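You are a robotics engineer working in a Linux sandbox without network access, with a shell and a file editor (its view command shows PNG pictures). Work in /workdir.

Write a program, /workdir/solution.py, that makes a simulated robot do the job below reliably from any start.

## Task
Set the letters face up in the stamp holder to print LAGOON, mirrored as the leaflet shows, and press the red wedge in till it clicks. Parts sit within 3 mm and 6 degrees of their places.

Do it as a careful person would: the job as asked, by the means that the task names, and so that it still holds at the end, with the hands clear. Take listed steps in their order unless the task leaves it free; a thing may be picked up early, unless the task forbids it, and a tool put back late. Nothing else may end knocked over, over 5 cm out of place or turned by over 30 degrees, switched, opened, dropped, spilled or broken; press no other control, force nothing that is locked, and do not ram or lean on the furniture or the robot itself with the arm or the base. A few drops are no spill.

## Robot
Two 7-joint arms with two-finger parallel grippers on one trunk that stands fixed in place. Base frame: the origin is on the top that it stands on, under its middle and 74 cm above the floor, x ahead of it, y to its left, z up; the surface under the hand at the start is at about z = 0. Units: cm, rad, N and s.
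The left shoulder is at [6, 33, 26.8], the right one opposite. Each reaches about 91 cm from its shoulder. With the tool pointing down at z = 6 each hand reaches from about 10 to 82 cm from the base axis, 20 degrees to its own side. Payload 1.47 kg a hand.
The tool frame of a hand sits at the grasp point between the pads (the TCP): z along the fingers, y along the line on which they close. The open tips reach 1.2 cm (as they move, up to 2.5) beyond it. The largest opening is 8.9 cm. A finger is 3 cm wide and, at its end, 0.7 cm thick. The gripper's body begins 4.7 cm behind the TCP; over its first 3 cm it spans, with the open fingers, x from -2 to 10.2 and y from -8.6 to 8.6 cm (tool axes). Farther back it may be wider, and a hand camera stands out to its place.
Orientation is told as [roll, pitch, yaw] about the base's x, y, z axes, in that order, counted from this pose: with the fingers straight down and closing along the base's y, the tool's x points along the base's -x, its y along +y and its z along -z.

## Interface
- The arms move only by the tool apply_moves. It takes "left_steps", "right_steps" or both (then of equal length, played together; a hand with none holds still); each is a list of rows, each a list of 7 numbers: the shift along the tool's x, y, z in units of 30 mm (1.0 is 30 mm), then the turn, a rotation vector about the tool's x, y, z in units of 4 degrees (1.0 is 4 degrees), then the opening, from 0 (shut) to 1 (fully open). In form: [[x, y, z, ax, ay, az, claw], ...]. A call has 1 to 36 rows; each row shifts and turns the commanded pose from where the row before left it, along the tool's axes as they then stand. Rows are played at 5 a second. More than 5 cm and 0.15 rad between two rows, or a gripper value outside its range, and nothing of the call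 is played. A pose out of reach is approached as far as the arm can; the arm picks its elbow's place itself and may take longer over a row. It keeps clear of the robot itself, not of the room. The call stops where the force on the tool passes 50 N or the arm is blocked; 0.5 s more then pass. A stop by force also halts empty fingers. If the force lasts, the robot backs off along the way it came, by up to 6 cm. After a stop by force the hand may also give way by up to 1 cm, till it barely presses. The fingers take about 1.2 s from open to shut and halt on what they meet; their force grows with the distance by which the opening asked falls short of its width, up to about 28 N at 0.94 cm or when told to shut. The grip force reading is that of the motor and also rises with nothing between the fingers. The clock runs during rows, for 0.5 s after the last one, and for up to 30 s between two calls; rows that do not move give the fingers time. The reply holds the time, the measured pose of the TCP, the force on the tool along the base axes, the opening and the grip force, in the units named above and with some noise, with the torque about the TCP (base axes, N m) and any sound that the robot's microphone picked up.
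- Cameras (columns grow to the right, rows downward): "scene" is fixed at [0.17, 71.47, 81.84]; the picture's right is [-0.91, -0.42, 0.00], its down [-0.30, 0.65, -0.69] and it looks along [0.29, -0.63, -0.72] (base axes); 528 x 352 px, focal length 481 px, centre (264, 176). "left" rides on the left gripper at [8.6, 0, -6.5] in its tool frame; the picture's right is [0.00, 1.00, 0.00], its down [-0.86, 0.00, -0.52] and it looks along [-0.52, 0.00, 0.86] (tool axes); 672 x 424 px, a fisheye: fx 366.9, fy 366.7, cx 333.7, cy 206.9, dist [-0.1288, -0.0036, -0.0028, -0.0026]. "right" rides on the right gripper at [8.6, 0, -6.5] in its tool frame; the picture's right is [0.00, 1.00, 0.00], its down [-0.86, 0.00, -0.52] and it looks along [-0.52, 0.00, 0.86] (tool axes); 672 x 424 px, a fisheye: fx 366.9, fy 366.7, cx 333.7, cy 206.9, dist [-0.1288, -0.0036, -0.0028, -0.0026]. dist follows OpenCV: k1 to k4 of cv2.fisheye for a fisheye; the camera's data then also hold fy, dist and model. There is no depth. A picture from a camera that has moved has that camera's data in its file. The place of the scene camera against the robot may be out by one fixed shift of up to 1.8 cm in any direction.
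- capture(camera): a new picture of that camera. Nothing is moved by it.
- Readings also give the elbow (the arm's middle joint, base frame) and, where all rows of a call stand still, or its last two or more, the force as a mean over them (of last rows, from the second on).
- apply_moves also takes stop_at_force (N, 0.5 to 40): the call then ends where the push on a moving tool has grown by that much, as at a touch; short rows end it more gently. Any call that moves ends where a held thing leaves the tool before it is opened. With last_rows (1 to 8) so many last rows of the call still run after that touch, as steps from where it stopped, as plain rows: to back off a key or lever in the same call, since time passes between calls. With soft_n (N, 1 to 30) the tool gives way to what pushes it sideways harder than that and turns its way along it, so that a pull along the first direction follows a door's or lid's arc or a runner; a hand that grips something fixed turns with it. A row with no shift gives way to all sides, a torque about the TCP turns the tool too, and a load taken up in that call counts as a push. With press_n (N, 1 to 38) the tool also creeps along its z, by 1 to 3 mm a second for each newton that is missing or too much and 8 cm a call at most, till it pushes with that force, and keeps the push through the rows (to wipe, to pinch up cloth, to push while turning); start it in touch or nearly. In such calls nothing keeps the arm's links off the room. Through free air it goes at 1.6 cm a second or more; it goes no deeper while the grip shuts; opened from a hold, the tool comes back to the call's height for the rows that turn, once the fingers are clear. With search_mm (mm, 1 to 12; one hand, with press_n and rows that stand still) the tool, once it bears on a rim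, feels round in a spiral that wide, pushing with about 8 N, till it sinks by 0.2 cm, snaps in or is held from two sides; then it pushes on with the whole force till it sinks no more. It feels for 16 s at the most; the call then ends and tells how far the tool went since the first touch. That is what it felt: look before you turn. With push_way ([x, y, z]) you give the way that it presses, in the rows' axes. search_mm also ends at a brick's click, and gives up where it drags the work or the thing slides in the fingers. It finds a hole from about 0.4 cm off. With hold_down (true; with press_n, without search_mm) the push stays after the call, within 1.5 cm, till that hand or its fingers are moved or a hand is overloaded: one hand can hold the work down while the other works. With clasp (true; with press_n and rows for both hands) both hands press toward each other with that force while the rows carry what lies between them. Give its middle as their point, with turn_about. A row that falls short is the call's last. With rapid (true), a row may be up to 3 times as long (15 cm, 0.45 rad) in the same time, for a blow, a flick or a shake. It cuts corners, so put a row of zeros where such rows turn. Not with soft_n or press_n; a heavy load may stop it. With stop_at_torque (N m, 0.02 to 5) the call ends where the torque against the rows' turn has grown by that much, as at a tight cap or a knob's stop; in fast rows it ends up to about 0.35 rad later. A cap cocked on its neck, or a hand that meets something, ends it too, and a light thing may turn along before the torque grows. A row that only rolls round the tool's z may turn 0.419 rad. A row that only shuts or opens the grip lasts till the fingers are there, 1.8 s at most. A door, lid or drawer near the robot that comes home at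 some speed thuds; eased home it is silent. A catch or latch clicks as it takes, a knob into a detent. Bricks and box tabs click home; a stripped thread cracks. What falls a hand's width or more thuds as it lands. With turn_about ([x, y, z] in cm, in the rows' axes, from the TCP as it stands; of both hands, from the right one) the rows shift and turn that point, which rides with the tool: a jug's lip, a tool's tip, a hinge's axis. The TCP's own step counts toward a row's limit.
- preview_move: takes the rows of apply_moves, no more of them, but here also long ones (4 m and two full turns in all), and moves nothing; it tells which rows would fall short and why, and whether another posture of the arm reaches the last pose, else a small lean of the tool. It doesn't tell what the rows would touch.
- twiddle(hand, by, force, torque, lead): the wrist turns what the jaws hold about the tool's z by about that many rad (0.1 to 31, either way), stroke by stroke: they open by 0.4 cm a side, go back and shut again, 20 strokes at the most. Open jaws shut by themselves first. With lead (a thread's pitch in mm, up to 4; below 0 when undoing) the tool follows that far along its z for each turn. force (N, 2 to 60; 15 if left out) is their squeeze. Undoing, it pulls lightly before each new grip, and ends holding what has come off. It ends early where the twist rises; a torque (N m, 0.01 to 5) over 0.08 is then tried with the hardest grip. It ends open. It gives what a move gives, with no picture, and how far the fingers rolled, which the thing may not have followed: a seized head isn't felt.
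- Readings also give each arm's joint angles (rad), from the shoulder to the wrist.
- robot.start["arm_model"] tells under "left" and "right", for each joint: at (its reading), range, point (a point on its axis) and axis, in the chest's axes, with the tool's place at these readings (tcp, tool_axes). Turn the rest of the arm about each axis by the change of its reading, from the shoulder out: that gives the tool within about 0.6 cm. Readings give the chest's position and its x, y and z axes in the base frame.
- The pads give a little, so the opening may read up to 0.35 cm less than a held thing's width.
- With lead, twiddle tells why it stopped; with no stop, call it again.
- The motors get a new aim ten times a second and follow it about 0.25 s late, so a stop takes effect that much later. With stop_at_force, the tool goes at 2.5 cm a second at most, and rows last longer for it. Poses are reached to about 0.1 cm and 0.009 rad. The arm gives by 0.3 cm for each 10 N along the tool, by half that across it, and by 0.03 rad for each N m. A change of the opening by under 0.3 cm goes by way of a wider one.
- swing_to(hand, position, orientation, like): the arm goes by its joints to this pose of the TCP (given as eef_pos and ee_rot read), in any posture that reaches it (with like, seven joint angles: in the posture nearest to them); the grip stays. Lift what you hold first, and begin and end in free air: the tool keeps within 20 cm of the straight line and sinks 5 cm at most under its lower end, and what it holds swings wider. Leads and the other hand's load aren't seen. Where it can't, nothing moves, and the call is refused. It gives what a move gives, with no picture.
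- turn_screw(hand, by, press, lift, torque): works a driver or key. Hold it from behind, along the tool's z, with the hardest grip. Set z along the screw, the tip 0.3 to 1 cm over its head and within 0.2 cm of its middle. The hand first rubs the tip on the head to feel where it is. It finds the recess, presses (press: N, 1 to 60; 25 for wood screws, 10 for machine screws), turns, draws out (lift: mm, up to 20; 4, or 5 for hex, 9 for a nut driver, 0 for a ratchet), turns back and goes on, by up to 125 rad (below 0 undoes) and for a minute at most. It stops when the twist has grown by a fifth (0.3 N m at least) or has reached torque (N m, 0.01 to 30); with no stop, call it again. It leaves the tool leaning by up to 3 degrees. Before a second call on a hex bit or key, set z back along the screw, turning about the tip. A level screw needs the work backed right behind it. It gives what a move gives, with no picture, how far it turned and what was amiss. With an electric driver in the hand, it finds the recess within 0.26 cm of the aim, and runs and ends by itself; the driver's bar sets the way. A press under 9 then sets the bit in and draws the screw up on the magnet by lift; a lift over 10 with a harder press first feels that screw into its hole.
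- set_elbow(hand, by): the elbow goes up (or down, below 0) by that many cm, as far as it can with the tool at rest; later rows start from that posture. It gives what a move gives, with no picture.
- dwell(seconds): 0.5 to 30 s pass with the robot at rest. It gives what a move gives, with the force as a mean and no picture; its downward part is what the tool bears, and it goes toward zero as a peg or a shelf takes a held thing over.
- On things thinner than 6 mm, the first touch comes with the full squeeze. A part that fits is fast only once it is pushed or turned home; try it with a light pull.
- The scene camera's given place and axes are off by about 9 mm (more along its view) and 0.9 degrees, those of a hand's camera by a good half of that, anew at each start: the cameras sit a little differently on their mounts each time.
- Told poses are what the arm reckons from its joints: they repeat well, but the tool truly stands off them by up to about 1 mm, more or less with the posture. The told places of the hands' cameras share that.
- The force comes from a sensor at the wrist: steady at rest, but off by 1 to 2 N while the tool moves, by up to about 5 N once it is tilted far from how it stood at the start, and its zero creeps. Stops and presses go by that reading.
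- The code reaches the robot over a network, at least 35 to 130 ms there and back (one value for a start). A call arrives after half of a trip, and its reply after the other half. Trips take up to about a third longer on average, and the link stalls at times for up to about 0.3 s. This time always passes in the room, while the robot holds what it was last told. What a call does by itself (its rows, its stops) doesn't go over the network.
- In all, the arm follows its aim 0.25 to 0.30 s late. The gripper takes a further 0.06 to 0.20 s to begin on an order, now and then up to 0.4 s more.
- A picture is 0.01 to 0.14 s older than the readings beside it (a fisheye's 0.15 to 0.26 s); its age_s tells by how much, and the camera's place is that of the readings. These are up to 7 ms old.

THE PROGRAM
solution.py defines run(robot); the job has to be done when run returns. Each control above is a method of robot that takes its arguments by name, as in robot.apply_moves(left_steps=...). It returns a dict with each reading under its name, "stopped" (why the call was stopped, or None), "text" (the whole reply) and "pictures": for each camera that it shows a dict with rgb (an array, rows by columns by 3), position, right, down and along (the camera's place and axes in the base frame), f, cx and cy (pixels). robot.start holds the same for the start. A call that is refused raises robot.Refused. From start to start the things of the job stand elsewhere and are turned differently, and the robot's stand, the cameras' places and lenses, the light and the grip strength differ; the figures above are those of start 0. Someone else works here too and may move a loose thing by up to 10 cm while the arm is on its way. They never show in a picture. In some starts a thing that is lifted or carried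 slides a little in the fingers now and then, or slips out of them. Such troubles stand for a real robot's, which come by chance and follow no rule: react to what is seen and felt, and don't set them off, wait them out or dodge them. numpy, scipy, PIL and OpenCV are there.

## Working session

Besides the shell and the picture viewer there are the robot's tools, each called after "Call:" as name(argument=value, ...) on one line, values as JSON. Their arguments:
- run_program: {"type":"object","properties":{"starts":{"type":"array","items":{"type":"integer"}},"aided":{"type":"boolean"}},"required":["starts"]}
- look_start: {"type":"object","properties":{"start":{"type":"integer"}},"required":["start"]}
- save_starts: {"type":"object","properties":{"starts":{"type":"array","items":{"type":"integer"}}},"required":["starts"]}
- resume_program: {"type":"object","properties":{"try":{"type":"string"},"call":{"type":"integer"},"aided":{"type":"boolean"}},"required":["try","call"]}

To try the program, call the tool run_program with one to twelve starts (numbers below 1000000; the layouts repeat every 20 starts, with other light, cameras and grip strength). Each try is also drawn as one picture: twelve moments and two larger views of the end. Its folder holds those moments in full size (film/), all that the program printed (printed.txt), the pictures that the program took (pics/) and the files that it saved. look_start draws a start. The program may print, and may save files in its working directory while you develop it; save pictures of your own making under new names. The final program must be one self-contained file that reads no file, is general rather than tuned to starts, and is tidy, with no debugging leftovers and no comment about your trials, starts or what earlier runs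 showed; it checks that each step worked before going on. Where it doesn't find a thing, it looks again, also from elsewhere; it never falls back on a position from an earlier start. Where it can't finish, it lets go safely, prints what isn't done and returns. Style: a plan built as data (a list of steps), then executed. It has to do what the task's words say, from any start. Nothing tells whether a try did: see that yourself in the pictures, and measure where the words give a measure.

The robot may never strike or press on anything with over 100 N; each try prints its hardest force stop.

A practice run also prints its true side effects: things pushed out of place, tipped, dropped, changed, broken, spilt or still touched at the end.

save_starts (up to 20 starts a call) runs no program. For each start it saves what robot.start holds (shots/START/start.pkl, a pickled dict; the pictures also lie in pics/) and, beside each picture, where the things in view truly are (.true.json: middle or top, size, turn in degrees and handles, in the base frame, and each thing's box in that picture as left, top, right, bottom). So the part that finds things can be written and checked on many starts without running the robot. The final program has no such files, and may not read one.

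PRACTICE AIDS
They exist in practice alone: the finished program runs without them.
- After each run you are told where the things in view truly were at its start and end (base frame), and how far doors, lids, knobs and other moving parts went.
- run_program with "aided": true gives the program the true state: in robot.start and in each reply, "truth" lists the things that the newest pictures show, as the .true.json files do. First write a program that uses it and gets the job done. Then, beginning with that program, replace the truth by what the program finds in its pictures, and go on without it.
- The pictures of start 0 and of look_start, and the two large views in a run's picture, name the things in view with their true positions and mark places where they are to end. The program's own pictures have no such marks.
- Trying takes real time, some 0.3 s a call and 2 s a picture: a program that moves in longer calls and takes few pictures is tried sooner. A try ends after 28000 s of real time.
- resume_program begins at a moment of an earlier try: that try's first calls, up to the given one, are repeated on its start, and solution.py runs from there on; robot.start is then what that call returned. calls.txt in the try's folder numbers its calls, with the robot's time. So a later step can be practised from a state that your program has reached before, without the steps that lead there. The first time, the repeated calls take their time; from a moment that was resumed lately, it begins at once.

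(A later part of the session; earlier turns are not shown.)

```bash
cd /workdir && ls && wc -l src/* && cat src/p1_base.py src/p2_arm.py src/p3_view.py
```

```text
dev
m.png
m_hand.png
m_scene.png
pics
r0.png
runs
shots
solution.py
src
start0
  155 src/p1_base.py
  114 src/p2_arm.py
  216 src/p3_view.py
  109 src/p4_fixed.py
  290 src/p5_pieces.py
   92 src/p6_bench.py
  168 src/p7_hand.py
  139 src/p8_grasp.py
  422 src/p9_job.py
 1705 total
"""Sets LAGOON in the stamp holder and locks the line with the red wedge.

Lengths are in cm and angles in rad unless a name says otherwise. A pose is a 4 x 4 matrix in the base frame.
A piece's own axes: x along the line of type (towards the teal stop once it is set), y up the letter, z out of its face.
"""
import itertools
import re
from collections import Counter
from dataclasses import dataclass
from functools import lru_cache, partial
from typing import Callable

import cv2
import numpy as np
from numpy.lib.stride_tricks import sliding_window_view
from scipy.sparse import csr_matrix
from scipy.spatial.transform import Rotation

# ------------------------------------------------------------------ the kit

WORD = "LAGOON"
WEDGE = "wedge"
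LETTER_WIDTHS = {"L": 1.8, "A": 2.1, "G": 2.4, "O": 2.6, "N": 2.0, "C": 2.2, "E": 1.6, "M": 2.7}
LETTER_DEPTH = 2.8
LETTER_HEIGHT = 2.35
LETTER_CHAMFER = (0.12, 0.25)
WEDGE_SIZE = (1.4, 2.8, 2.2)
WEDGE_CHAMFER = (0.22, 0.3)
STROKE_WIDTH = 0.25


def arc(first, last, count):
    return [(np.cos(angle), np.sin(angle)) for angle in np.radians(np.linspace(first, last, count))]


# The strokes as they stand on the faces, mirrored, in a square from -1 to 1.
STROKES = {"L": [[(0.8, 1), (0.8, -1), (-1, -1)]],
           "A": [[(-1, -1), (0, 1), (1, -1)], [(-0.68, -0.36), (0.68, -0.36)]],
           "G": [arc(133, -172, 17) + [(-0.1, -0.14)]],
           "O": [arc(0, 360, 21)],
           "N": [[(-1, 1), (-1, -1), (1, 1), (1, -1)]],
           "C": [arc(133, -133, 15)],
           "E": [[(-1, 1), (0.87, 1), (0.87, -1), (-1, -1)], [(0.87, 0), (-0.7, 0)]],
           "M": [[(-1, -1), (-1, 1), (0, -0.42), (1, 1), (1, -1)]]}

BOARD_SIZE = np.array([62.0, 26.0, 1.2])
HOLDER_OUTSIDE = np.array([8.55, 2.05])
CHANNEL = np.array([7.585, 1.485])
CHANNEL_FLOOR = 3.2
RAIL_TOP = 4.0
LEAFLET_SIZE = np.array([42.0, 19.3, 26.5])

# ------------------------------------------------------------------ geometry

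X, Y, Z = np.eye(3)
DOWN = np.diag([-1.0, 1.0, -1.0])
CORNERS = np.array(list(itertools.product((-1.0, 1.0), repeat=3)))


class Trouble(Exception):
    """A step did not work; the text says why."""


def unit(v):
    return v / (np.linalg.norm(v, axis=-1, keepdims=True) + 1e-12)


def turn(vector):
    return Rotation.from_rotvec(vector).as_matrix()


def turn_vector(matrix):
    return Rotation.from_matrix(matrix).as_rotvec()


def frame(position=(0, 0, 0), axes=np.eye(3)):
    position, axes = np.asarray(position, float), np.asarray(axes, float)
    pose = np.zeros(np.broadcast_shapes(position.shape[:-1], axes.shape[:-2]) + (4, 4))
    pose[..., :3, :3], pose[..., :3, 3], pose[..., 3, 3] = axes, position, 1.0
    return pose


def flat(x, y, yaw, z=0.0):
    return frame((x, y, z), turn(yaw * Z))


def inverse(pose):
    return np.linalg.inv(pose)


def carry(pose, points):
    """Points given in a pose's axes, told in its parent's."""
    return np.asarray(points, float) @ np.swapaxes(pose[..., :3, :3], -1, -2) + pose[..., None, :3, 3]


def spot(pose, point):
    return pose[:3, :3] @ np.asarray(point, float) + pose[:3, 3]


def shifted(pose, by):
    return frame(by) @ pose


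def nudged(pose, change):
    """A pose shifted and turned in its own axes by six numbers."""
    change = np.asarray(change, float)
    return pose @ frame(change[..., :3], turn(change[..., 3:6]))


def heading(pose):
    return np.arctan2(pose[1, 0], pose[0, 0])


def wrapped(angle, period=2 * np.pi):
    return (angle + period / 2) % period - period / 2


def tool_axes(yaw, lean=0.0):
    """Fingers down, turned about the vertical, then leant about their closing line (above 0 lifts the camera)."""
    return turn(yaw * Z) @ DOWN @ turn(lean * Y)


def grid(*axes):
    return np.array(list(itertools.product(*axes)), float)


@dataclass
class Box:
    pose: np.ndarray
    size: np.ndarray

    @property
    def centre(self):
        return self.pose[:3, 3]

    def corners(self):
        return carry(self.pose, CORNERS * self.size / 2)

    def distance(self, points):
        out = np.abs((points - self.centre) @ self.pose[:3, :3]) - self.size / 2
        return np.linalg.norm(np.maximum(out, 0), axis=-1) + np.minimum(out.max(-1), 0)

    def hides(self, eye, points):
        """Whether the box lies between the eye and each point."""
        start = (eye - self.centre) @ self.pose[:3, :3]
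        way = (points - eye) @ self.pose[:3, :3] + 1e-9
        a, b = (-self.size / 2 - start) / way, (self.size / 2 - start) / way
        enter, leave = np.minimum(a, b).max(-1), np.maximum(a, b).min(-1)
        return (enter < leave) & (enter < 0.995) & (leave > 0)


def span(low, high, pose=np.eye(4)):
    low, high = np.array(low, float), np.array(high, float)
    return Box(pose @ frame((low + high) / 2), np.abs(high - low))


# ------------------------------------------------------------------ the robot's shape

FULL_GAP = 8.88
CAMERA_IN_TOOL = frame((8.6, 0, -6.5), np.array([[0, 1, 0], [-0.856, 0, -0.517], [-0.517, 0, 0.856]]).T)
STAND = [span((-4.5, -4.5, 0), (4.5, 4.5, 8)), span((-14, -3.5, 6), (7.5, 3.5, 14)),
         span((-2.5, -2.5, 0), (2.5, 2.5, 90), frame((0.5, 0, 11), turn(-0.28 * Y)))]


def tip_reach(gap):
    """How far the finger tips stand beyond the TCP; the fingers ride on links 5.5 cm long."""
    return np.sqrt(5.5 ** 2 - (gap / 2 - 0.89) ** 2) - 3.0


def finger_boxes(gap, pose=np.eye(4)):
    tip, inner = tip_reach(gap), gap / 2
    return [span((-x, side * inner, tip - top), (x, side * (inner + thick), tip - low), pose)
            for side in (-1, 1) for x, thick, low, top in ((1.5, 0.7, 0, 2.2), (1.5, 1.4, 2.0, 5.4), (1.8, 4.1, 5.0, 9.0))]


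def hand_balls(gap):
    """The hand as balls (x, y, z, radius) in the tool's axes; the first group is the lower part of the fingers."""
    tip, inner = tip_reach(gap), gap / 2
    across = np.linspace(-1.3, 1.3, 7)
    fingers = [(x, side * (inner + out), tip - up, 0.2) for side in (-1, 1) for x in across
               for out, up in ((0.2, 0.2), (0.5, 0.2), (0.2, 0.9), (0.5, 0.9), (0.2, 1.6), (1.2, 2.2), (1.2, 3.4))]
    body = [(x, side * (inner + out), tip - up, 1.0) for side in (-1, 1) for x in (-0.9, 0.9)
            for out, up in ((0.9, 4.6), (2.2, 5.8), (3.2, 6.4), (3.0, 8.0))]
    body += [(0, y, -6.8, 2.1) for y in (-2.5, 0, 2.5)]
    body += [(0, y, z, 3.7) for y in (-1.6, 1.6) for z in (-10, -13)]
    body += [(x, y, z, 1.0) for x, z in ((9.2, -5.7), (7.8, -5.9), (9.4, -7.6)) for y in (-1.2, 1.2)]
    body += [(7.4, 0, -9, 1.6), (5.6, 0, -11.5, 1.6)]
    body += [(0, 0, z, 4.6) for z in (-16, -19.5, -23, -26)]
    return np.array(fingers), np.array(body)


class Chain:
    """One arm's kinematics, for many postures at a time."""

    def __init__(self, start, hand):
        model = start["arm_model"][hand]
        chest = frame(start["chest position"], np.array(start["chest axes"]).T)
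        self.at, self.range = np.array(model["at"]), np.array(model["range"])
        self.points = carry(chest, model["point"])
        self.axes = unit(np.array(model["axis"]) @ chest[:3, :3].T)
        self.tool = chest @ frame(model["tcp"], np.array(model["tool_axes"]).T)
        self.shoulder = self.points[0]
        self.sense = np.sign(self.axes[0, 2])

    def forward(self, q):
        """The tool's pose, and a point on each joint's axis with that axis."""
        q = np.atleast_2d(q)
        link, points, axes = np.tile(np.eye(4), (len(q), 1, 1)), [], []
        for point, axis, angle in zip(self.points, self.axes, (q - self.at).T):
            points.append(link[:, :3, :3] @ point + link[:, :3, 3])
            axes.append(link[:, :3, :3] @ axis)
            joint = turn(angle[:, None] * axis)
            link = link @ frame(point - joint @ point, joint)
        return link @ self.tool, np.stack(points, 1), np.stack(axes, 1)

    def solve(self, poses):
        """Postures with the elbow up, in the arm's own upright plane, and whether each is of use."""
        poses = np.reshape(poses, (-1, 4, 4))
        wrist = poses[:, :3, 3] - 12 * poses[:, :3, 2] - self.shoulder
        bearing = np.arctan2(wrist[:, 1], wrist[:, 0])
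        yaw = np.arctan2(-poses[:, 0, 1], poses[:, 1, 1])
        q = np.tile([0, -0.2, 0, 2.2, 0, 1.1, 0], (len(poses), 1))
        q[:, 0], q[:, 6] = self.sense * bearing, self.sense * wrapped(bearing - yaw + np.pi)
        free = [0, 1, 3, 4, 5, 6]
        for _ in range(24):
            tool, points, axes = self.forward(q)
            miss = np.c_[(poses - tool)[:, :3, 3] / 30, turn_vector(poses[:, :3, :3] @ tool[:, :3, :3].swapaxes(1, 2))]
            if np.abs(miss).max() < 1e-4:
                break
            effect = np.concatenate([np.cross(axes, tool[:, None, :3, 3] - points) / 30, axes], 2)[:, free]
            step = np.linalg.solve(effect @ effect.swapaxes(1, 2) + 1e-4 * np.eye(6), effect @ miss[..., None])[..., 0]
            q[:, free] += step / np.maximum(1, np.abs(step).max(1, keepdims=True) / 0.4)
        q[:, [0, 4, 6]] = wrapped(q[:, [0, 4, 6]])
        spare = np.minimum(q - self.range[:, 0], self.range[:, 1] - q)
        usable = (spare > [0.1, 0.1, 0, 0.04, 0.2, 0.2, 0.08]).all(1) & (q[:, 3] > 0.6) & (q[:, 5] > 0.2)
        return q, usable & (np.abs(miss).max(1) < 2e-3)

    def balls(self, q):
        """The tool's pose and the links as balls: those about the shoulder, and those from the elbow on."""
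        tool, points, axes = self.forward(q)
        shoulder, upper, elbow, wrist = (points[:, i] for i in (1, 2, 3, 5))
        forearm = unit(wrist - elbow)
        bend = wrist - axes[:, 4] * np.sum((wrist - elbow) * axes[:, 4], 1, keepdims=True)
        near = [(shoulder * [1, 1, t], 5.0) for t in (0.15, 0.3, 0.45, 0.6, 0.75)] + [(shoulder * [1, 1, -0.05], 6.6)]
        near += [(shoulder + axes[:, 1] * side + (upper - shoulder) * t, 5.4)
                 for side, t in ((-1.5, 0), (4, 0), (9, 0), (9, 0.25), (7, 0.45))]
        near += [(shoulder + (upper - shoulder) * t, 5.4) for t in (0.5, 0.65, 0.8)]
        far = [(elbow + axes[:, 3] * side, 5.5) for side in (-5, 0, 5)]
        far += [(bend + (wrist - bend) * t, 5.0) for t in (0.1, 0.3, 0.5, 0.7)]
        far += [(wrist + axes[:, 5] * side - forearm * back, 4.6) for side in (-3, 3) for back in (0, 5)]
        return tool, *(np.stack([np.c_[c, np.full(len(c), r)] for c, r in group], 1) for group in (near, far))


def place_balls(poses, balls):
    centres = carry(poses, balls[:, :3])
    return np.concatenate([centres, np.broadcast_to(balls[:, 3:], centres.shape[:-1] + (1,))], -1)


def room_to_boxes(balls, boxes):
    room = np.full(balls.shape[:-2], np.inf)
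    for box in boxes:
        room = np.minimum(room, (box.distance(balls[..., :3]) - balls[..., 3]).min(-1))
    return room


def room_to_balls(a, b):
    apart = np.linalg.norm(a[..., :, None, :3] - b[..., None, :, :3], axis=-1)
    return (apart - a[..., :, None, 3] - b[..., None, :, 3]).min((-1, -2))


# ------------------------------------------------------------------ pictures

class Mount:
    """How a hand camera truly sits, as a correction to its told pose, and the cast of its colours."""

    def __init__(self):
        self.change = np.zeros(6)
        self.cast = np.zeros(2)


class View:
    """One picture of a hand camera."""

    def __init__(self, picture, mount, tool, gap):
        self.rgb = np.asarray(picture["rgb"], np.float32)
        axes = np.array([picture["right"], picture["down"], picture["along"]], float).T
        self.told = frame(picture["position"], Rotation.from_matrix(axes).as_matrix())
        self.focal = np.array([picture["f"], picture.get("fy", picture["f"])], float)
        self.middle = np.array([picture["cx"], picture["cy"]], float)
        self.bend = np.array(picture.get("dist", (0, 0, 0, 0)), float)
        self.mount, self.tool, self.gap = mount, tool, gap
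        self.smooth = cv2.GaussianBlur(self.rgb, (0, 0), 0.7)
        self.align()

    def align(self):
        """Takes up the mount's latest corrections and marks the pixels that show the room and not the hand."""
        self.pose = nudged(self.told, self.mount.change)
        self.eye = self.pose[:3, 3]
        self.tones = tones(self.smooth) - np.float32([0, *self.mount.cast])
        rows, cols = np.indices(self.rgb.shape[:2])
        free = (np.hypot(cols - self.middle[0], rows - self.middle[1]) < 0.875 * self.focal[0]).astype(np.uint8)
        lattice = grid(*[np.linspace(-0.5, 0.5, 4)] * 3)
        for part in finger_boxes(self.gap, self.tool) + [span((-2.2, -5, -4.6), (2.2, 5, -6), self.tool)]:
            outline = self.pixels(carry(part.pose, lattice * (part.size + 0.12)))
            cv2.fillConvexPoly(free, cv2.convexHull(outline.astype(np.int32)), 0)
        free[:3], free[-3:], free[:, :3], free[:, -3:] = 0, 0, 0, 0
        self.free = free

    def pixels(self, points, pose=None):
        pose = self.pose if pose is None else pose
        local = (np.asarray(points, float) - pose[:3, 3]) @ pose[:3, :3]
        aside = np.hypot(local[..., 0], local[..., 1]) + 1e-9
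        angle = np.arctan2(aside, local[..., 2])
        square = np.minimum(angle, 1.2) ** 2
        bent = angle * np.polyval([*self.bend[::-1], 1.0], square)
        return local[..., :2] * (bent / aside)[..., None] * self.focal + self.middle

    def read(self, image, pixels):
        """An image's values at any array of pixel positions."""
        shape, count = pixels.shape[:-1], int(np.prod(pixels.shape[:-1]))
        sheet = np.zeros((count // 1024 + 1, 1024, 2), np.float32)
        sheet.reshape(-1, 2)[:count] = pixels.reshape(-1, 2)
        values = cv2.remap(image, sheet, None, cv2.INTER_LINEAR)
        return values.reshape((-1,) + image.shape[2:])[:count].reshape(shape + image.shape[2:])

    def tones_at(self, points):
        return self.read(self.tones, self.pixels(points))

    def shows(self, points, blockers=()):
        points = np.asarray(points, float)
        seen = self.read(self.free, self.pixels(points)) > 0
        for box in blockers:
            seen &= ~box.hides(self.eye, points)
        return seen

    def scale(self, point):
        """Pixels for each cm at a point."""
        offset = point - self.eye
        distance = np.linalg.norm(offset, axis=-1)
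        angle = np.arccos(np.clip(offset @ self.pose[:3, 2] / distance, -1, 1))
        return self.focal[0] / distance * np.maximum(1 + 2 * self.bend[0] * angle ** 2, 0.3)


def tones(rgb):
    """Colours as logarithms: lightness, red over green, green over blue. Shade changes only the first."""
    mix = np.float32([[0.4, 1, 0], [0.45, -1, 1], [0.15, 0, -1]])
    return np.log(np.asarray(rgb, np.float32) + 8) @ mix


def sheet_points(pose, half_x, half_y, step):
    """A raster over a pose's x-y plane: columns run along x and rows along y."""
    xs, ys = (np.arange(-round(half / step), round(half / step) + 1) * step for half in (half_x, half_y))
    return pose[:3, 3] + xs[None, :, None] * pose[:3, 0] + ys[:, None, None] * pose[:3, 1]


def match_sheet(view, image, pattern, step, centre, reach, yaws):
    """Where near a point a level pattern lies: (likeness, pose)."""
    half = (np.array(pattern.shape[1::-1]) - 1) / 2 * step
    best = (-1.0, None)
    for yaw in yaws:
        sheet = flat(centre[0], centre[1], yaw, centre[2])
        picture = view.read(image, view.pixels(sheet_points(sheet, *(half + round(reach / step) * step), step)))
        likeness = cv2.matchTemplate(picture, pattern, cv2.TM_CCOEFF_NORMED)
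        _, top, _, place = cv2.minMaxLoc(likeness)
        if top > best[0]:
            best = (top, sheet @ frame((*(np.array(place) - round(reach / step)) * step, 0)))
    return best


# ------------------------------------------------------------------ fitting outlines to pictures

class Outline:
    """Points along a thing's edges. A line is (start, end, ways): it shows to an eye on the side of either way."""

    def __init__(self, edges, strokes=(), step=0.35):
        rows = []
        for is_stroke, (start, end, ways) in [(0, edge) for edge in edges] + [(1, stroke) for stroke in strokes]:
            start, end = np.array(start, float), np.array(end, float)
            count = max(1, round(np.linalg.norm(end - start) / step))
            rows += [[*start + (end - start) * (i + 0.5) / count, *unit(end - start), *unit(np.array(ways[0], float)),
                      *unit(np.array(ways[-1], float)), is_stroke] for i in range(count)]
        self.points, self.along, self.way, self.other_way, stroke = np.split(np.array(rows), [3, 6, 9, 12], 1)
        self.stroke = stroke[:, 0] > 0

    def project(self, view, pose, blockers=()):
        """For one pose or many: the points' pixels, their edges' directions in the picture, and which of them show."""
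        points, axes = carry(pose, self.points), np.swapaxes(pose[..., :3, :3], -1, -2)
        pixels = view.pixels(points)
        along = unit(view.pixels(points + 0.01 * self.along @ axes) - pixels)
        sight = unit(view.eye - points) @ pose[..., :3, :3]
        facing = np.maximum(np.sum(sight * self.way, -1), np.sum(sight * self.other_way, -1)) > 0.12
        shown = facing & (np.abs(np.sum(sight * self.along, -1)) < 0.95) & (view.read(view.free, pixels) > 0)
        for box in blockers:
            shown &= ~box.hides(view.eye, points)
        return pixels, along, shown


@dataclass
class Trace:
    """The edges that one picture shows near an outline."""
    view: View
    points: np.ndarray
    pixels: np.ndarray
    across: np.ndarray
    expected: int

    def misses(self, pose, camera=None, slip=0.0):
        return np.sum((self.view.pixels(carry(pose, self.points), camera) + slip - self.pixels) * self.across, -1)


def trace(view, outline, pose, reach, blockers=(), slip=0.0):
    """Seeks each point's edge, or the middle of its dark stroke, within so many pixels across it."""
    pixels, along, shown = outline.project(view, pose, blockers)
    pixels, along, stroke = pixels[shown] + slip, along[shown], outline.stroke[shown]
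    across = along[:, ::-1] * [1, -1]
    flank = int(np.clip(round(2 * 0.2 * view.scale(pose[:3, 3])), 3, 16))
    count = int(2 * reach) + 1
    offsets = np.arange(-count - flank, count + flank + 1) / 2
    spots = pixels[:, None] + offsets[:, None] * across[:, None]
    profile = np.mean([view.read(view.smooth, spots + run * along[:, None]) for run in (-2, -1, 0, 1, 2)], 0)

    def at(shift):
        return profile[:, flank + shift:flank + shift + 2 * count + 1]

    step = (at(2) - at(-2)) / (profile.mean(1, keepdims=True) + 8)
    step = np.sqrt(step.mean(-1) ** 2 + 6 * step.var(-1))
    dip = ((at(flank) + at(-flank)) / 2 - (at(-1) + at(0) + at(1)) / 3).mean(-1) / (profile.mean((1, 2))[:, None] + 8)
    strength = np.where(stroke[:, None], dip, step)
    before, here, after = strength[:, :-2], strength[:, 1:-1], strength[:, 2:]
    offsets = offsets[flank + 1:-flank - 1]
    worth = np.where((here >= before) & (here > after), np.clip(here, 0, 0.3) * np.exp(-(offsets / reach) ** 2), 0)
    pick = np.arange(len(worth)), worth.argmax(1)
    fine = 0.25 * (before - after)[pick] / np.minimum((before - 2 * here + after)[pick], -1e-9)
    pixels = pixels + (offsets[pick[1]] + np.clip(fine, -0.3, 0.3))[:, None] * across
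    found = (worth[pick] > 0) & (here[pick] > 0.045) & (view.read(view.free, pixels) > 0)
    return Trace(view, outline.points[shown][found], pixels[found], across[found], int(shown.sum()))


def adjust(misses, sigmas, change, rounds=3):
    """Robust least squares: the change that best nulls the misses (pixels), given how large its parts may be."""
    for _ in range(rounds):
        now = misses(change)
        if not len(now):
            break
        slope = np.stack([(misses(change + 1e-4 * part) - now) / 1e-4 for part in np.eye(len(sigmas))], 1)
        weight = 1 / (1 + (now / max(0.6, 1.5 * np.median(np.abs(now)))) ** 2)
        change = change - np.linalg.solve(slope.T @ (slope * weight[:, None]) + np.diag(sigmas ** -2),
                                          slope.T @ (weight * now) + change / sigmas ** 2)
    return change


def moved(pose, change, axes=np.eye(3)):
    """A pose shifted and turned about its own origin by six numbers told in the given axes."""
    change = np.asarray(change, float)
    return frame(pose[:3, 3] + change[..., :3] @ axes.T, turn(change[..., 3:6] @ axes.T) @ pose[:3, :3])


LEVEL = np.array([2.0, 2.0, 0.004, 0.001, 0.001, 1.0])
LOOSE = np.array([1.0, 1.0, 1.0, 0.3, 0.3, 0.3])


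@dataclass
class Fit:
    pose: np.ndarray
    support: float
    slips: np.ndarray


def fit_outline(outline, pose, views, give, reaches=(0.25, 0.15, 0.1), blockers=(), axes=np.eye(3)):
    """Draws an outline to the pictures' edges. Its support is the share of its points that have found theirs."""
    scales = [view.scale(pose[:3, 3]) for view in views]
    sigmas = np.r_[give, np.repeat(scales, 2) * 0.02]
    change = np.zeros(len(sigmas))

    def misses(trial):
        placed = moved(pose, trial, axes)
        return np.concatenate([t.misses(placed, slip=slip) for t, slip in zip(traces, trial[6:].reshape(-1, 2))])

    for reach in reaches:
        traces = [trace(view, outline, moved(pose, change, axes), max(2.0, reach * scale), blockers, slip)
                  for view, scale, slip in zip(views, scales, change[6:].reshape(-1, 2))]
        change = adjust(misses, sigmas, change, 2)
    support = np.sum(1 / (1 + (misses(change) / 1.2) ** 4)) / max(sum(t.expected for t in traces), 12)
    return Fit(moved(pose, change, axes), float(support), change[6:].reshape(-1, 2))
```

```bash
cd /workdir && cat src/p4_fixed.py src/p5_pieces.py
```

```text
# ------------------------------------------------------------------ the holder, the board and the leaflet

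BOARD_RGB = (200, 184, 133)
LEAFLET_LEAN = np.radians(20)


def holder_outline():
    """The rim's inner edges, and its outer ones where the wall below them is turned away."""
    edges = []
    for sign in (-1, 1):
        for out, along in ((X, Y), (Y, X)):
            half = along * (CHANNEL @ along[:2] - 0.25)
            for size, way in ((CHANNEL, Z), (HOLDER_OUTSIDE, -sign * out + 0.06 * Z)):
                middle = sign * out * (size @ out[:2]) + RAIL_TOP * Z
                edges += [(middle - half, middle + half, [way])] * (2 if out is X else 1)
    return Outline(edges, step=0.4)


HOLDER_OUTLINE = holder_outline()


def holder_pattern(step):
    x, y, _ = np.moveaxis(sheet_points(np.eye(4), 10, 3.5, step), -1, 0)
    paint = np.tile(np.float32(BOARD_RGB), x.shape + (1,))
    rim = (np.abs(x) < HOLDER_OUTSIDE[0]) & (np.abs(y) < HOLDER_OUTSIDE[1])
    paint[rim] = (205, 185, 85)
    paint[rim & (x > CHANNEL[0])] = (75, 145, 125)
    paint[(np.abs(x) < CHANNEL[0]) & (np.abs(y) < CHANNEL[1])] = (115, 80, 50)
    return cv2.GaussianBlur(tones(paint), (0, 0), 0.7)


def spot_holder(view, near=None):
    """The holder's pose from one picture, sought about every teal patch or else near a pose; None where it isn't."""
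    if near is None:
        sheet = sheet_points(frame((35, 0, RAIL_TOP)), 30, 50, 0.25)
        redness, seen = view.tones_at(sheet)[..., 1], view.shows(sheet)
        teal = seen & (redness < np.median(redness[seen]) - 0.35)
        _, labels, stats, _ = cv2.connectedComponentsWithStats(teal.astype(np.uint8))
        stops = [sheet[labels == i].mean(0) for i in range(1, len(stats)) if 15 < stats[i, 4] < 160]
        guesses = [(stop - 8.05 * turn(yaw * Z)[:, 0], 1.0, [yaw])
                   for stop in stops for yaw in np.radians(np.arange(0, 360, 4))]
    else:
        guesses = [(spot(near, (RAIL_TOP + rise) * Z), 3.5, heading(near) + np.radians(np.arange(-4, 5)))
                   for rise in (-1, -0.5, 0, 0.5, 1)]
    step, stress = 0.25 if near is None else 0.125, np.float32([0.15, 1, 0])
    image, pattern = view.tones * stress, holder_pattern(step) * stress
    found = [match_sheet(view, image, pattern, step, *guess) for guess in guesses]
    likeness, pose = max(found, key=lambda match: match[0], default=(0, None))
    return shifted(pose, -RAIL_TOP * Z) if likeness > 0.5 else None


def calibrate(views, holder):
    """Finds how the camera sits on the hand from pictures of the holder; gives the holder's pose, or None."""
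    mount, traces = views[0].mount, []
    for view in views:
        rough = spot_holder(view, holder)
        if rough is not None:
            fit = fit_outline(HOLDER_OUTLINE, rough, [view], LOOSE * [1, 1, 1, 0.03, 0.03, 1])
            traces += [trace(view, HOLDER_OUTLINE, fit.pose, 2.0)] * (fit.support > 0.5)
    if len(traces) < 3:
        return None
    sigmas = np.r_[[0.3] * 3, [0.006] * 3, LEVEL, np.tile([0.012] * 3 + [0.0004] * 3, len(traces))]
    change = np.r_[mount.change, np.zeros(len(sigmas) - 6)]

    def misses(trial):
        return np.concatenate([t.misses(moved(holder, trial[6:12]), nudged(t.view.told, trial[:6] + own))
                               for t, own in zip(traces, trial[12:].reshape(-1, 6))])

    change = adjust(misses, sigmas, change, 8)
    if np.median(np.abs(misses(change))) > 0.8:
        return None
    holder = moved(holder, change[6:12])
    board = sheet_points(shifted(holder, BOARD_SIZE[2] * Z), 20, 11, 1.0)
    seen = np.concatenate([t.view.tones_at(board)[t.view.shows(board)] for t in traces])
    mount.change, mount.cast = change[:6], mount.cast + (np.median(seen, 0) - tones(BOARD_RGB))[1:]
    for view in views:
        view.align()
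    return flat(holder[0, 3], holder[1, 3], heading(holder))


def leaflet_front(pose):
    """The leaflet's printed side, from the pose of the middle of its foot: x along the foot, z up the sheet."""
    return pose @ frame(axes=turn(-LEAFLET_LEAN * X))


def spot_leaflet(views, holder):
    """The pose of the middle of the leaflet's foot: where a white margin borders on the table. None if unseen."""
    half = LEAFLET_SIZE[0] / 2
    rim = [((x, 0, 0), Z) for x in np.linspace(-half + 1, half - 1, 14)]
    rim += [((side * half, 0, z), -side * X) for side in (-1, 1) for z in np.linspace(1, 13, 7)]
    points, inward = np.array(rim).swapaxes(0, 1)
    best, likeness = holder @ frame((0, 19, 0)), 0
    for along, ahead, degrees in (((12, 5), (6, 31), (10, 15)), ((14, 71), (0.3, 3), (1, 3)), ((0.6, 7), (0.5, 7), (1.5, 7))):
        xs, ys, yaws = (np.linspace(-reach, reach, count) for reach, count in (along, ahead, degrees))
        changes = grid(xs, ys, [0], [0], [0], np.radians(yaws))
        poses, total, count = nudged(best, changes), 0, 0
        for view in views:
            white = np.clip((0.3 - view.tones[..., 1:].sum(-1)) / 0.15, 0, 1) * (view.smooth.min(-1) > 45)
            white = cv2.morphologyEx(white.astype(np.float32), cv2.MORPH_CLOSE, np.ones((7, 7), np.uint8))
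            inner, outer = (view.pixels(carry(leaflet_front(poses), points + inward * by)) for by in (0.4, -0.4))
            seen = view.read(view.free, inner) * view.read(view.free, outer)
            total = total + np.sum((view.read(white, inner) - view.read(white, outer)) * seen, 1)
            count = count + seen.sum(1)
        scores = total / (count + 4)
        likeness = scores.max()
        best = nudged(best, np.average(changes, 0, np.exp((scores - likeness) / 0.01)) if along[0] < 1 else changes[scores.argmax()])
    return best if likeness > 0.3 else None


# ------------------------------------------------------------------ the pieces

def block_edges(size, chamfer=(0.0, 0.0)):
    """The edges of a block about its middle, with a chamfer (inward, upward) round its foot."""
    half, (inward, upward), edges = np.array(size) / 2, chamfer, []
    head, knee, foot = half, half * [1, 1, -1] + upward * Z, half * [1, 1, -1] - inward * (X + Y)
    for sign, (out, along) in itertools.product((-1, 1), ((X, Y), (Y, X))):
        slope = sign * out * upward - inward * Z if upward else -Z
        rings = [(head, [sign * out, Z]), (knee, [sign * out, slope])] + [(foot, [slope, -Z])] * bool(upward)
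        for corner, ways in rings:
            middle, run = corner * (sign * out + Z), (corner - 0.12) * along
            edges.append((middle - run, middle + run, ways))
    for x, y in itertools.product((-1, 1), repeat=2):
        edges.append((head * [x, y, 1] - 0.12 * Z, knee * [x, y, 1], [x * X, y * Y]))
        if upward:
            edges.append((knee * [x, y, 1], foot * [x, y, 1], [x * upward * X - inward * Z, y * upward * Y - inward * Z]))
    return edges


class Shape:
    """What one kind of piece looks like."""

    def __init__(self, kind):
        self.kind = kind
        if kind == WEDGE:
            self.size = np.array(WEDGE_SIZE)
            self.outline = Outline(block_edges(self.size, WEDGE_CHAMFER), step=0.22)
            return
        self.size = np.array([LETTER_WIDTHS[kind], LETTER_DEPTH, LETTER_HEIGHT])
        self.face = (LETTER_HEIGHT / 2 + 0.04) * Z
        paths = [np.c_[np.array(path) * [self.size[0] / 2 - 0.36, 1.01], np.zeros(len(path))] + self.face
                 for path in STROKES[kind]]
        self.strokes = [(a, b, [Z]) for path in paths for a, b in zip(path, path[1:])]
        self.outline = Outline(block_edges(self.size, LETTER_CHAMFER), self.strokes, step=0.25)

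    @lru_cache
    def pattern(self, step, margin):
        """The face with a margin round it, in two layers: lightness and pinkness."""
        points = sheet_points(frame(self.face), *(self.size[:2] / 2 + margin), step)
        ink = np.min([np.linalg.norm(points - a - np.clip((points - a) @ (b - a) / ((b - a) @ (b - a)), 0, 1)[..., None] * (b - a),
                                     axis=-1) for a, b, _ in self.strokes], 0)
        plate = np.clip(0.5 + (self.size[:2] / 2 - 0.02 - np.abs(points[..., :2])).min(-1) / 0.15, 0, 1)
        ink = np.clip(0.5 + (STROKE_WIDTH / 2 + 0.02 - ink) / 0.15, 0, 1)
        return np.float32(np.dstack([0.3 * plate - 1.2 * ink, 0.8 * plate - 0.2 * ink]))


SHAPES = {kind: Shape(kind) for kind in [*LETTER_WIDTHS, WEDGE]}
CUBE_TURNS = Rotation.create_group("O").as_matrix()


@dataclass(eq=False)
class Piece:
    """A piece and its pose. Unless it is sure, its kind and its face's side are a guess."""
    kind: str
    pose: np.ndarray
    sure: bool = True

    @property
    def size(self):
        return SHAPES[self.kind].size

    @property
    def centre(self):
        return self.pose[:3, 3]

    @property
    def box(self):
        return Box(self.pose, self.size)

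    @property
    def level(self):
        return np.abs(self.pose[2, :3]).max() > np.cos(np.radians(3))

    @property
    def upright(self):
        return self.level and self.pose[2, 2] > 0.9

    @property
    def tips_to_go(self):
        """How many quarter turns bring its face up."""
        return round(np.arccos(np.clip(self.pose[2, 2], -1, 1)) / (np.pi / 2))


def quarter_turns(pose):
    return [pose @ flat(0, 0, quarter * np.pi / 2) for quarter in range(4)]


def same_looks(kind):
    """The turns about its face's axis that leave a piece looking the same."""
    return quarter_turns(np.eye(4))[::2 if kind in ("O", "N", WEDGE) else 4]


def pinkness(tone):
    return tone[..., 1] - 0.75 * tone[..., 2]


def masked_blur(image, mask, sigma):
    def blur(layers):
        small = cv2.resize(np.float32(layers), None, fx=0.25, fy=0.25, interpolation=cv2.INTER_AREA)
        return cv2.resize(cv2.GaussianBlur(small, (0, 0), sigma / 4), mask.shape[::-1])
    return blur(image * mask[..., None]) / (blur(mask)[..., None] + 1e-4)


def odd_places(views, holder, screens, step=0.25):
    """Places where something of a piece's size differs from the board and the table, the most marked first."""
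    level = BOARD_SIZE[2]
    local, sheet = (sheet_points(shifted(pose, level * Z), 50, 30, step) for pose in (np.eye(4), holder))
    outside = (np.abs(local[..., :2]) - BOARD_SIZE[:2] / 2).max(-1)
    on_board, board = outside < 0, Box(shifted(holder, level / 2 * Z), BOARD_SIZE)
    total = weight = 0
    for view in views:
        tone, height = view.tones_at(sheet), view.eye[2]
        below = view.eye + (sheet - view.eye) * height / (height - level)
        seen = view.shows(sheet, screens) & np.where(on_board, outside < -0.25, board.distance(below) > 0.3) & (np.abs(outside) > 0.25)
        warm = (tone[..., 1] + tone[..., 2] > 0.2) & (tone[..., 0] > 3.3)
        odd = np.zeros(seen.shape, np.float32)
        for _ in range(2):
            grounds = [masked_blur(tone, seen & warm & side & (odd < 0.7), 2.5 / step) for side in (on_board, ~on_board)]
            change = tone - np.where(on_board[..., None], *grounds)
            change = np.maximum(change / [0.25, 0.09, 0.22], change * [-1, 0, 0])
            odd = np.float32(np.minimum(np.linalg.norm(change, axis=-1), 1) * warm)
        lifted = np.where(on_board[..., None], view.eye + (sheet - view.eye) * (height - level) / (height - level - 1.4), sheet)
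        cells = (carry(inverse(holder), lifted)[..., :2] - local[0, 0, :2]) / step
        trust = view.read(np.float32(seen), cells) * np.maximum(view.scale(sheet) * unit(view.eye - sheet)[..., 2] - 4, 0) ** 2
        total, weight = total + trust * view.read(odd, cells) ** 2, weight + trust
    total, weight = (cv2.GaussianBlur(np.float32(layer), (0, 0), 0.6 / step) for layer in (total, weight))
    marks = cv2.GaussianBlur(total / (weight + 2), (0, 0), 0.5 / step)
    peaks = (marks == cv2.dilate(marks, np.ones((11, 11), np.uint8))) & (marks > 0.3)
    order = np.argsort(-marks[peaks])
    return list(zip(sheet[peaks][order] * [1, 1, 0] + 1.9 * Z, marks[peaks][order]))


def best_views(views, point, count, way=Z, blockers=()):
    """The pictures that show a patch at a point, facing that way, at the largest size."""
    patch = point + 1.2 * CORNERS
    worth = [view.scale(point) * (unit(view.eye - point) @ way) * view.shows(patch).all() * view.shows(point[None], blockers)[0]
             for view in views]
    return [views[i] for i in np.argsort(worth)[::-1][:count] if worth[i] > max(2.5, 0.5 * max(worth))]


def is_red(views, point):
    return np.mean([np.mean(view.tones_at(point + grid(*[(-0.6, 0, 0.6)] * 3))[:, 1] > 0.55) for view in views]) > 0.35


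def likeness(kind, pose, views, blockers=()):
    """How well the face of a letter at this pose shows that letter: 1 at best, 0 where it doesn't show."""
    shape, step, scores, weights = SHAPES[kind], 0.08, [0.0], [4.0]
    face = pose @ frame(shape.face)
    pattern = shape.pattern(step, -0.08)[..., 0].copy()
    points = sheet_points(face, *((np.array(pattern.shape[::-1]) - 1) / 2 + 2) * step, step)
    for view in views:
        size = view.scale(face[:3, 3]) * (unit(view.eye - face[:3, 3]) @ face[:3, 2])
        if size > 2.5 and view.shows(points[::4, ::4], blockers).mean() > 0.8:
            scores.append(cv2.matchTemplate(view.tones_at(points)[..., 0].copy(), pattern, cv2.TM_CCOEFF_NORMED).max())
            weights.append(size ** 3)
    return float(np.average(scores, weights=weights))


def name_letter(poses, views, blockers):
    """The letter that reads best at any of these poses."""
    score, kind, index = max((likeness(kind, pose, views, blockers), kind, index)
                             for kind in LETTER_WIDTHS for index, pose in enumerate(poses))
    return Piece(kind, poses[index], score > 0.62)


def read_upright(views, place, bench, reach=1.3):
    """The letter that stands face up near a place, or None."""
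    blockers, step, found = bench.blockers(place), 0.1, []
    views = best_views(views, place, 3, Z, blockers)
    weights = [view.scale(place) ** 2 for view in views]
    for floor, yaw in itertools.product(bench.floors(place, reach + 0.5) if views else (), np.radians(np.arange(0, 360, 7.5))):
        sheet = flat(place[0], place[1], yaw, floor + LETTER_HEIGHT + 0.04)
        points = sheet_points(sheet, 1.7 + reach, 1.7 + reach, step)
        picture = np.average([view.tones_at(points) @ [[1, 0], [0, 3], [0, -2.25]] for view in views], 0, weights)
        for kind in LETTER_WIDTHS:
            scores = cv2.matchTemplate(np.float32(picture), SHAPES[kind].pattern(step, 0.3), cv2.TM_CCOEFF_NORMED)
            _, top, _, cell = cv2.minMaxLoc(scores)
            offset = (np.array(cell) - (np.array(scores.shape[::-1]) - 1) / 2) * step
            pose = sheet @ frame(np.r_[offset, 0] - SHAPES[kind].face)
            if top > 0.55 and floor in bench.floors(pose[:3, 3], 0.5):
                found.append((top, kind, pose))
    if not found:
        return None
    _, kind, pose = max(found, key=lambda match: match[0])
    pose = fit_outline(SHAPES[kind].outline, pose, views, LEVEL, (0.15, 0.1), blockers).pose
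    piece = name_letter(quarter_turns(pose), views, blockers)
    return piece if piece.sure else None


def block_turns():
    """Every way in which a block can lie, at steps of about 12 degrees, those on a side among them."""
    ups = [unit(np.array([np.cos(a) * np.cos(e), np.sin(a) * np.cos(e), np.sin(e)]))
           for e in np.radians(np.linspace(-90, 90, 15)) for a in np.radians(np.linspace(0, 90, 1 + round(7 * np.cos(e))))]
    tips = [Rotation.align_vectors([Z], [up])[0].as_matrix() for up in ups]
    return np.array([turn(yaw * Z) @ tip for tip in tips for yaw in np.radians(np.arange(0, 360, 12))])


BLOCK_TURNS = block_turns()


def search_block(size, views, place, count=5):
    """The poses near a place at which a block's edges, whichever way it lies, best meet the pictures' edges."""
    step, half, reach = 0.14, 19, 16
    outline = Outline(block_edges(size), step=0.45)
    points, along, way, other_way = (part @ BLOCK_TURNS.swapaxes(1, 2)
                                     for part in (outline.points, outline.along, outline.way, outline.other_way))
    offsets, scores = grid(*[np.arange(-n, n + 1) * 0.2 for n in (7, 7, 6)]), 0
    for view in views:
        distance, sight = np.linalg.norm(view.eye - place), unit(view.eye - place)
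        side = unit(np.cross(view.pose[:3, 1], sight))
        axes = np.c_[side, np.cross(sight, side), sight]
        fine = sheet_points(frame(place, axes), *[(half + reach) * step] * 2, step / 2)
        tone = cv2.GaussianBlur(view.tones_at(fine) * np.float32([1, 2.5, 1.5]), (0, 0), 0.6)
        slope = np.gradient(tone, axis=1) + 1j * np.gradient(tone, axis=0)
        slope *= cv2.erode(np.uint8(view.shows(fine)), np.ones((3, 3), np.uint8))[..., None]
        grain = np.sum(slope ** 2, -1) / (cv2.GaussianBlur(np.sum(np.abs(slope) ** 2, -1), (0, 0), 2.0) + 0.02 ** 2)
        grain = np.stack([cv2.GaussianBlur(np.float32(part), (0, 0), 1.3)[::2, ::2] for part in (grain.real, grain.imag)])
        windows = sliding_window_view(grain, (2 * reach + 1,) * 2, (1, 2)).reshape(2 * (2 * half + 1) ** 2, -1)

        def flatten(spots):
            local = spots @ axes
            return local[..., :2] * (distance / (distance - local[..., 2:])) / step

        cells, run = flatten(points), (flatten(points + 0.01 * along) - flatten(points)) @ [100 * step, 100j * step]
        rays = unit(sight * distance - points)
        turns, shown = np.nonzero(np.maximum(np.sum(rays * way, -1), np.sum(rays * other_way, -1)) > 0.1)
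        cells, run = np.clip(np.rint(cells[turns, shown]).astype(int) + half, 0, 2 * half) @ [1, 2 * half + 1], run[turns, shown]
        wanted = -run ** 2 / (np.abs(run) + 1e-9)
        table = csr_matrix((np.float32(np.r_[wanted.real, wanted.imag]), (np.r_[turns, turns], np.r_[cells, cells + len(windows) // 2])),
                           (len(BLOCK_TURNS), len(windows)))
        shifts = np.clip(np.rint(flatten(offsets)).astype(int) + reach, 0, 2 * reach) @ [1, 2 * reach + 1]
        scores = scores + (table @ windows)[:, shifts] - np.float32(0.15 * np.bincount(turns, np.abs(run)))[:, None]
    poses, tops = frame(place + offsets[scores.argmax(1)], BLOCK_TURNS), scores.max(1)
    picked = []
    for pose in poses[np.argsort(-tops)[:60]]:
        if all(np.abs(np.sum(pose[:3, :3] * other[:3, :3], 0)).min() < 0.94 for other in picked):
            picked.append(pose)
    return picked[:count]


def face_evidence(block, views, blockers):
    """Above 0 where the pictures show pink at a block's +z side and that side's rim, below where they show wood."""
    half, pose = block.size / 2, block.pose
    spots = [((x * half[0], y * half[1], half[2]), Z) for x, y in grid((-0.85, 0, 0.85), (-0.88, 0.88))]
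    spots += [(half * (out + Z + run * np.cross(out, Z)) - 0.06 * Z, out) for out in (X, -X, Y, -Y) for run in (-0.5, 0, 0.5)]
    points, ways = np.array(spots).swapaxes(0, 1)
    points, ways, total = carry(pose, points), ways @ pose[:3, :3].T, 0.0
    for view in views:
        facing = np.maximum(np.sum(unit(view.eye - points) * ways, 1) - 0.15, 0) * view.shows(points, blockers) * (points[:, 2] > 0.4)
        total += facing @ np.clip(pinkness(view.tones_at(points)) - 0.02, -0.1, 0.1)
    return total


def settled(piece, views, bench):
    """A piece drawn to the pictures' edges and laid level where it rests on a floor, with the fit's support."""
    outline, blockers = SHAPES[piece.kind].outline, bench.blockers(piece.centre)
    fit = fit_outline(outline, piece.pose, views, LOOSE, (0.2, 0.12, 0.1), blockers)
    axis = np.abs(fit.pose[2, :3]).argmax()
    up = fit.pose[:3, axis] * np.sign(fit.pose[2, axis])
    rise = min((floor + piece.size[axis] / 2 - fit.pose[2, 3] for floor in bench.floors(piece.centre, 0.5)), key=abs)
    if up[2] > np.cos(np.radians(12)) and abs(rise) < 0.45:
        level = fit_outline(outline, moved(fit.pose, np.r_[rise * Z, np.cross(up, Z)]), views, LEVEL, (0.15, 0.1), blockers)
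        if level.support > fit.support - 0.1:
            fit = level
    return Piece(piece.kind, fit.pose, piece.sure), fit.support


def read_block(views, places, kinds, bench):
    """The piece of one of these kinds near any of these places, however it lies; None where there is none."""
    fits = []
    for place, size in itertools.product(places, {tuple(SHAPES[kind].size) for kind in kinds}):
        outline, blockers = Outline(block_edges(size), step=0.25), bench.blockers(place)
        fits += [(fit_outline(outline, pose, views, LOOSE, (0.3, 0.2, 0.1), blockers), size)
                 for pose in search_block(size, views, place) if bench.is_vacant(pose[:3, 3])]
    if not fits:
        return None
    fit, size = max(fits, key=lambda pair: pair[0].support)
    blocks = [Box(fit.pose @ frame(axes=axes), np.abs(axes.T @ size)) for axes in CUBE_TURNS]
    if size == WEDGE_SIZE:
        options = [Piece(WEDGE, block.pose) for block in blocks if np.allclose(block.size, size)]
    else:
        blockers = bench.blockers(fit.pose[:3, 3])
        poses = [block.pose @ frame((block.size[2] - LETTER_HEIGHT) / 2 * Z) for block in blocks]
        options = [name_letter(poses, views, blockers)]
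        if not options[0].sure:
            pose = poses[np.argmax([face_evidence(block, views, blockers) for block in blocks])]
            options = [Piece(kind, pose @ frame(axes=turn(angle * Z)), False) for kind in kinds for angle in (0, np.pi / 2)]
    piece, support = max((settled(option, views, bench) for option in options), key=lambda pair: pair[1])
    return piece if support > 0.4 else None
```

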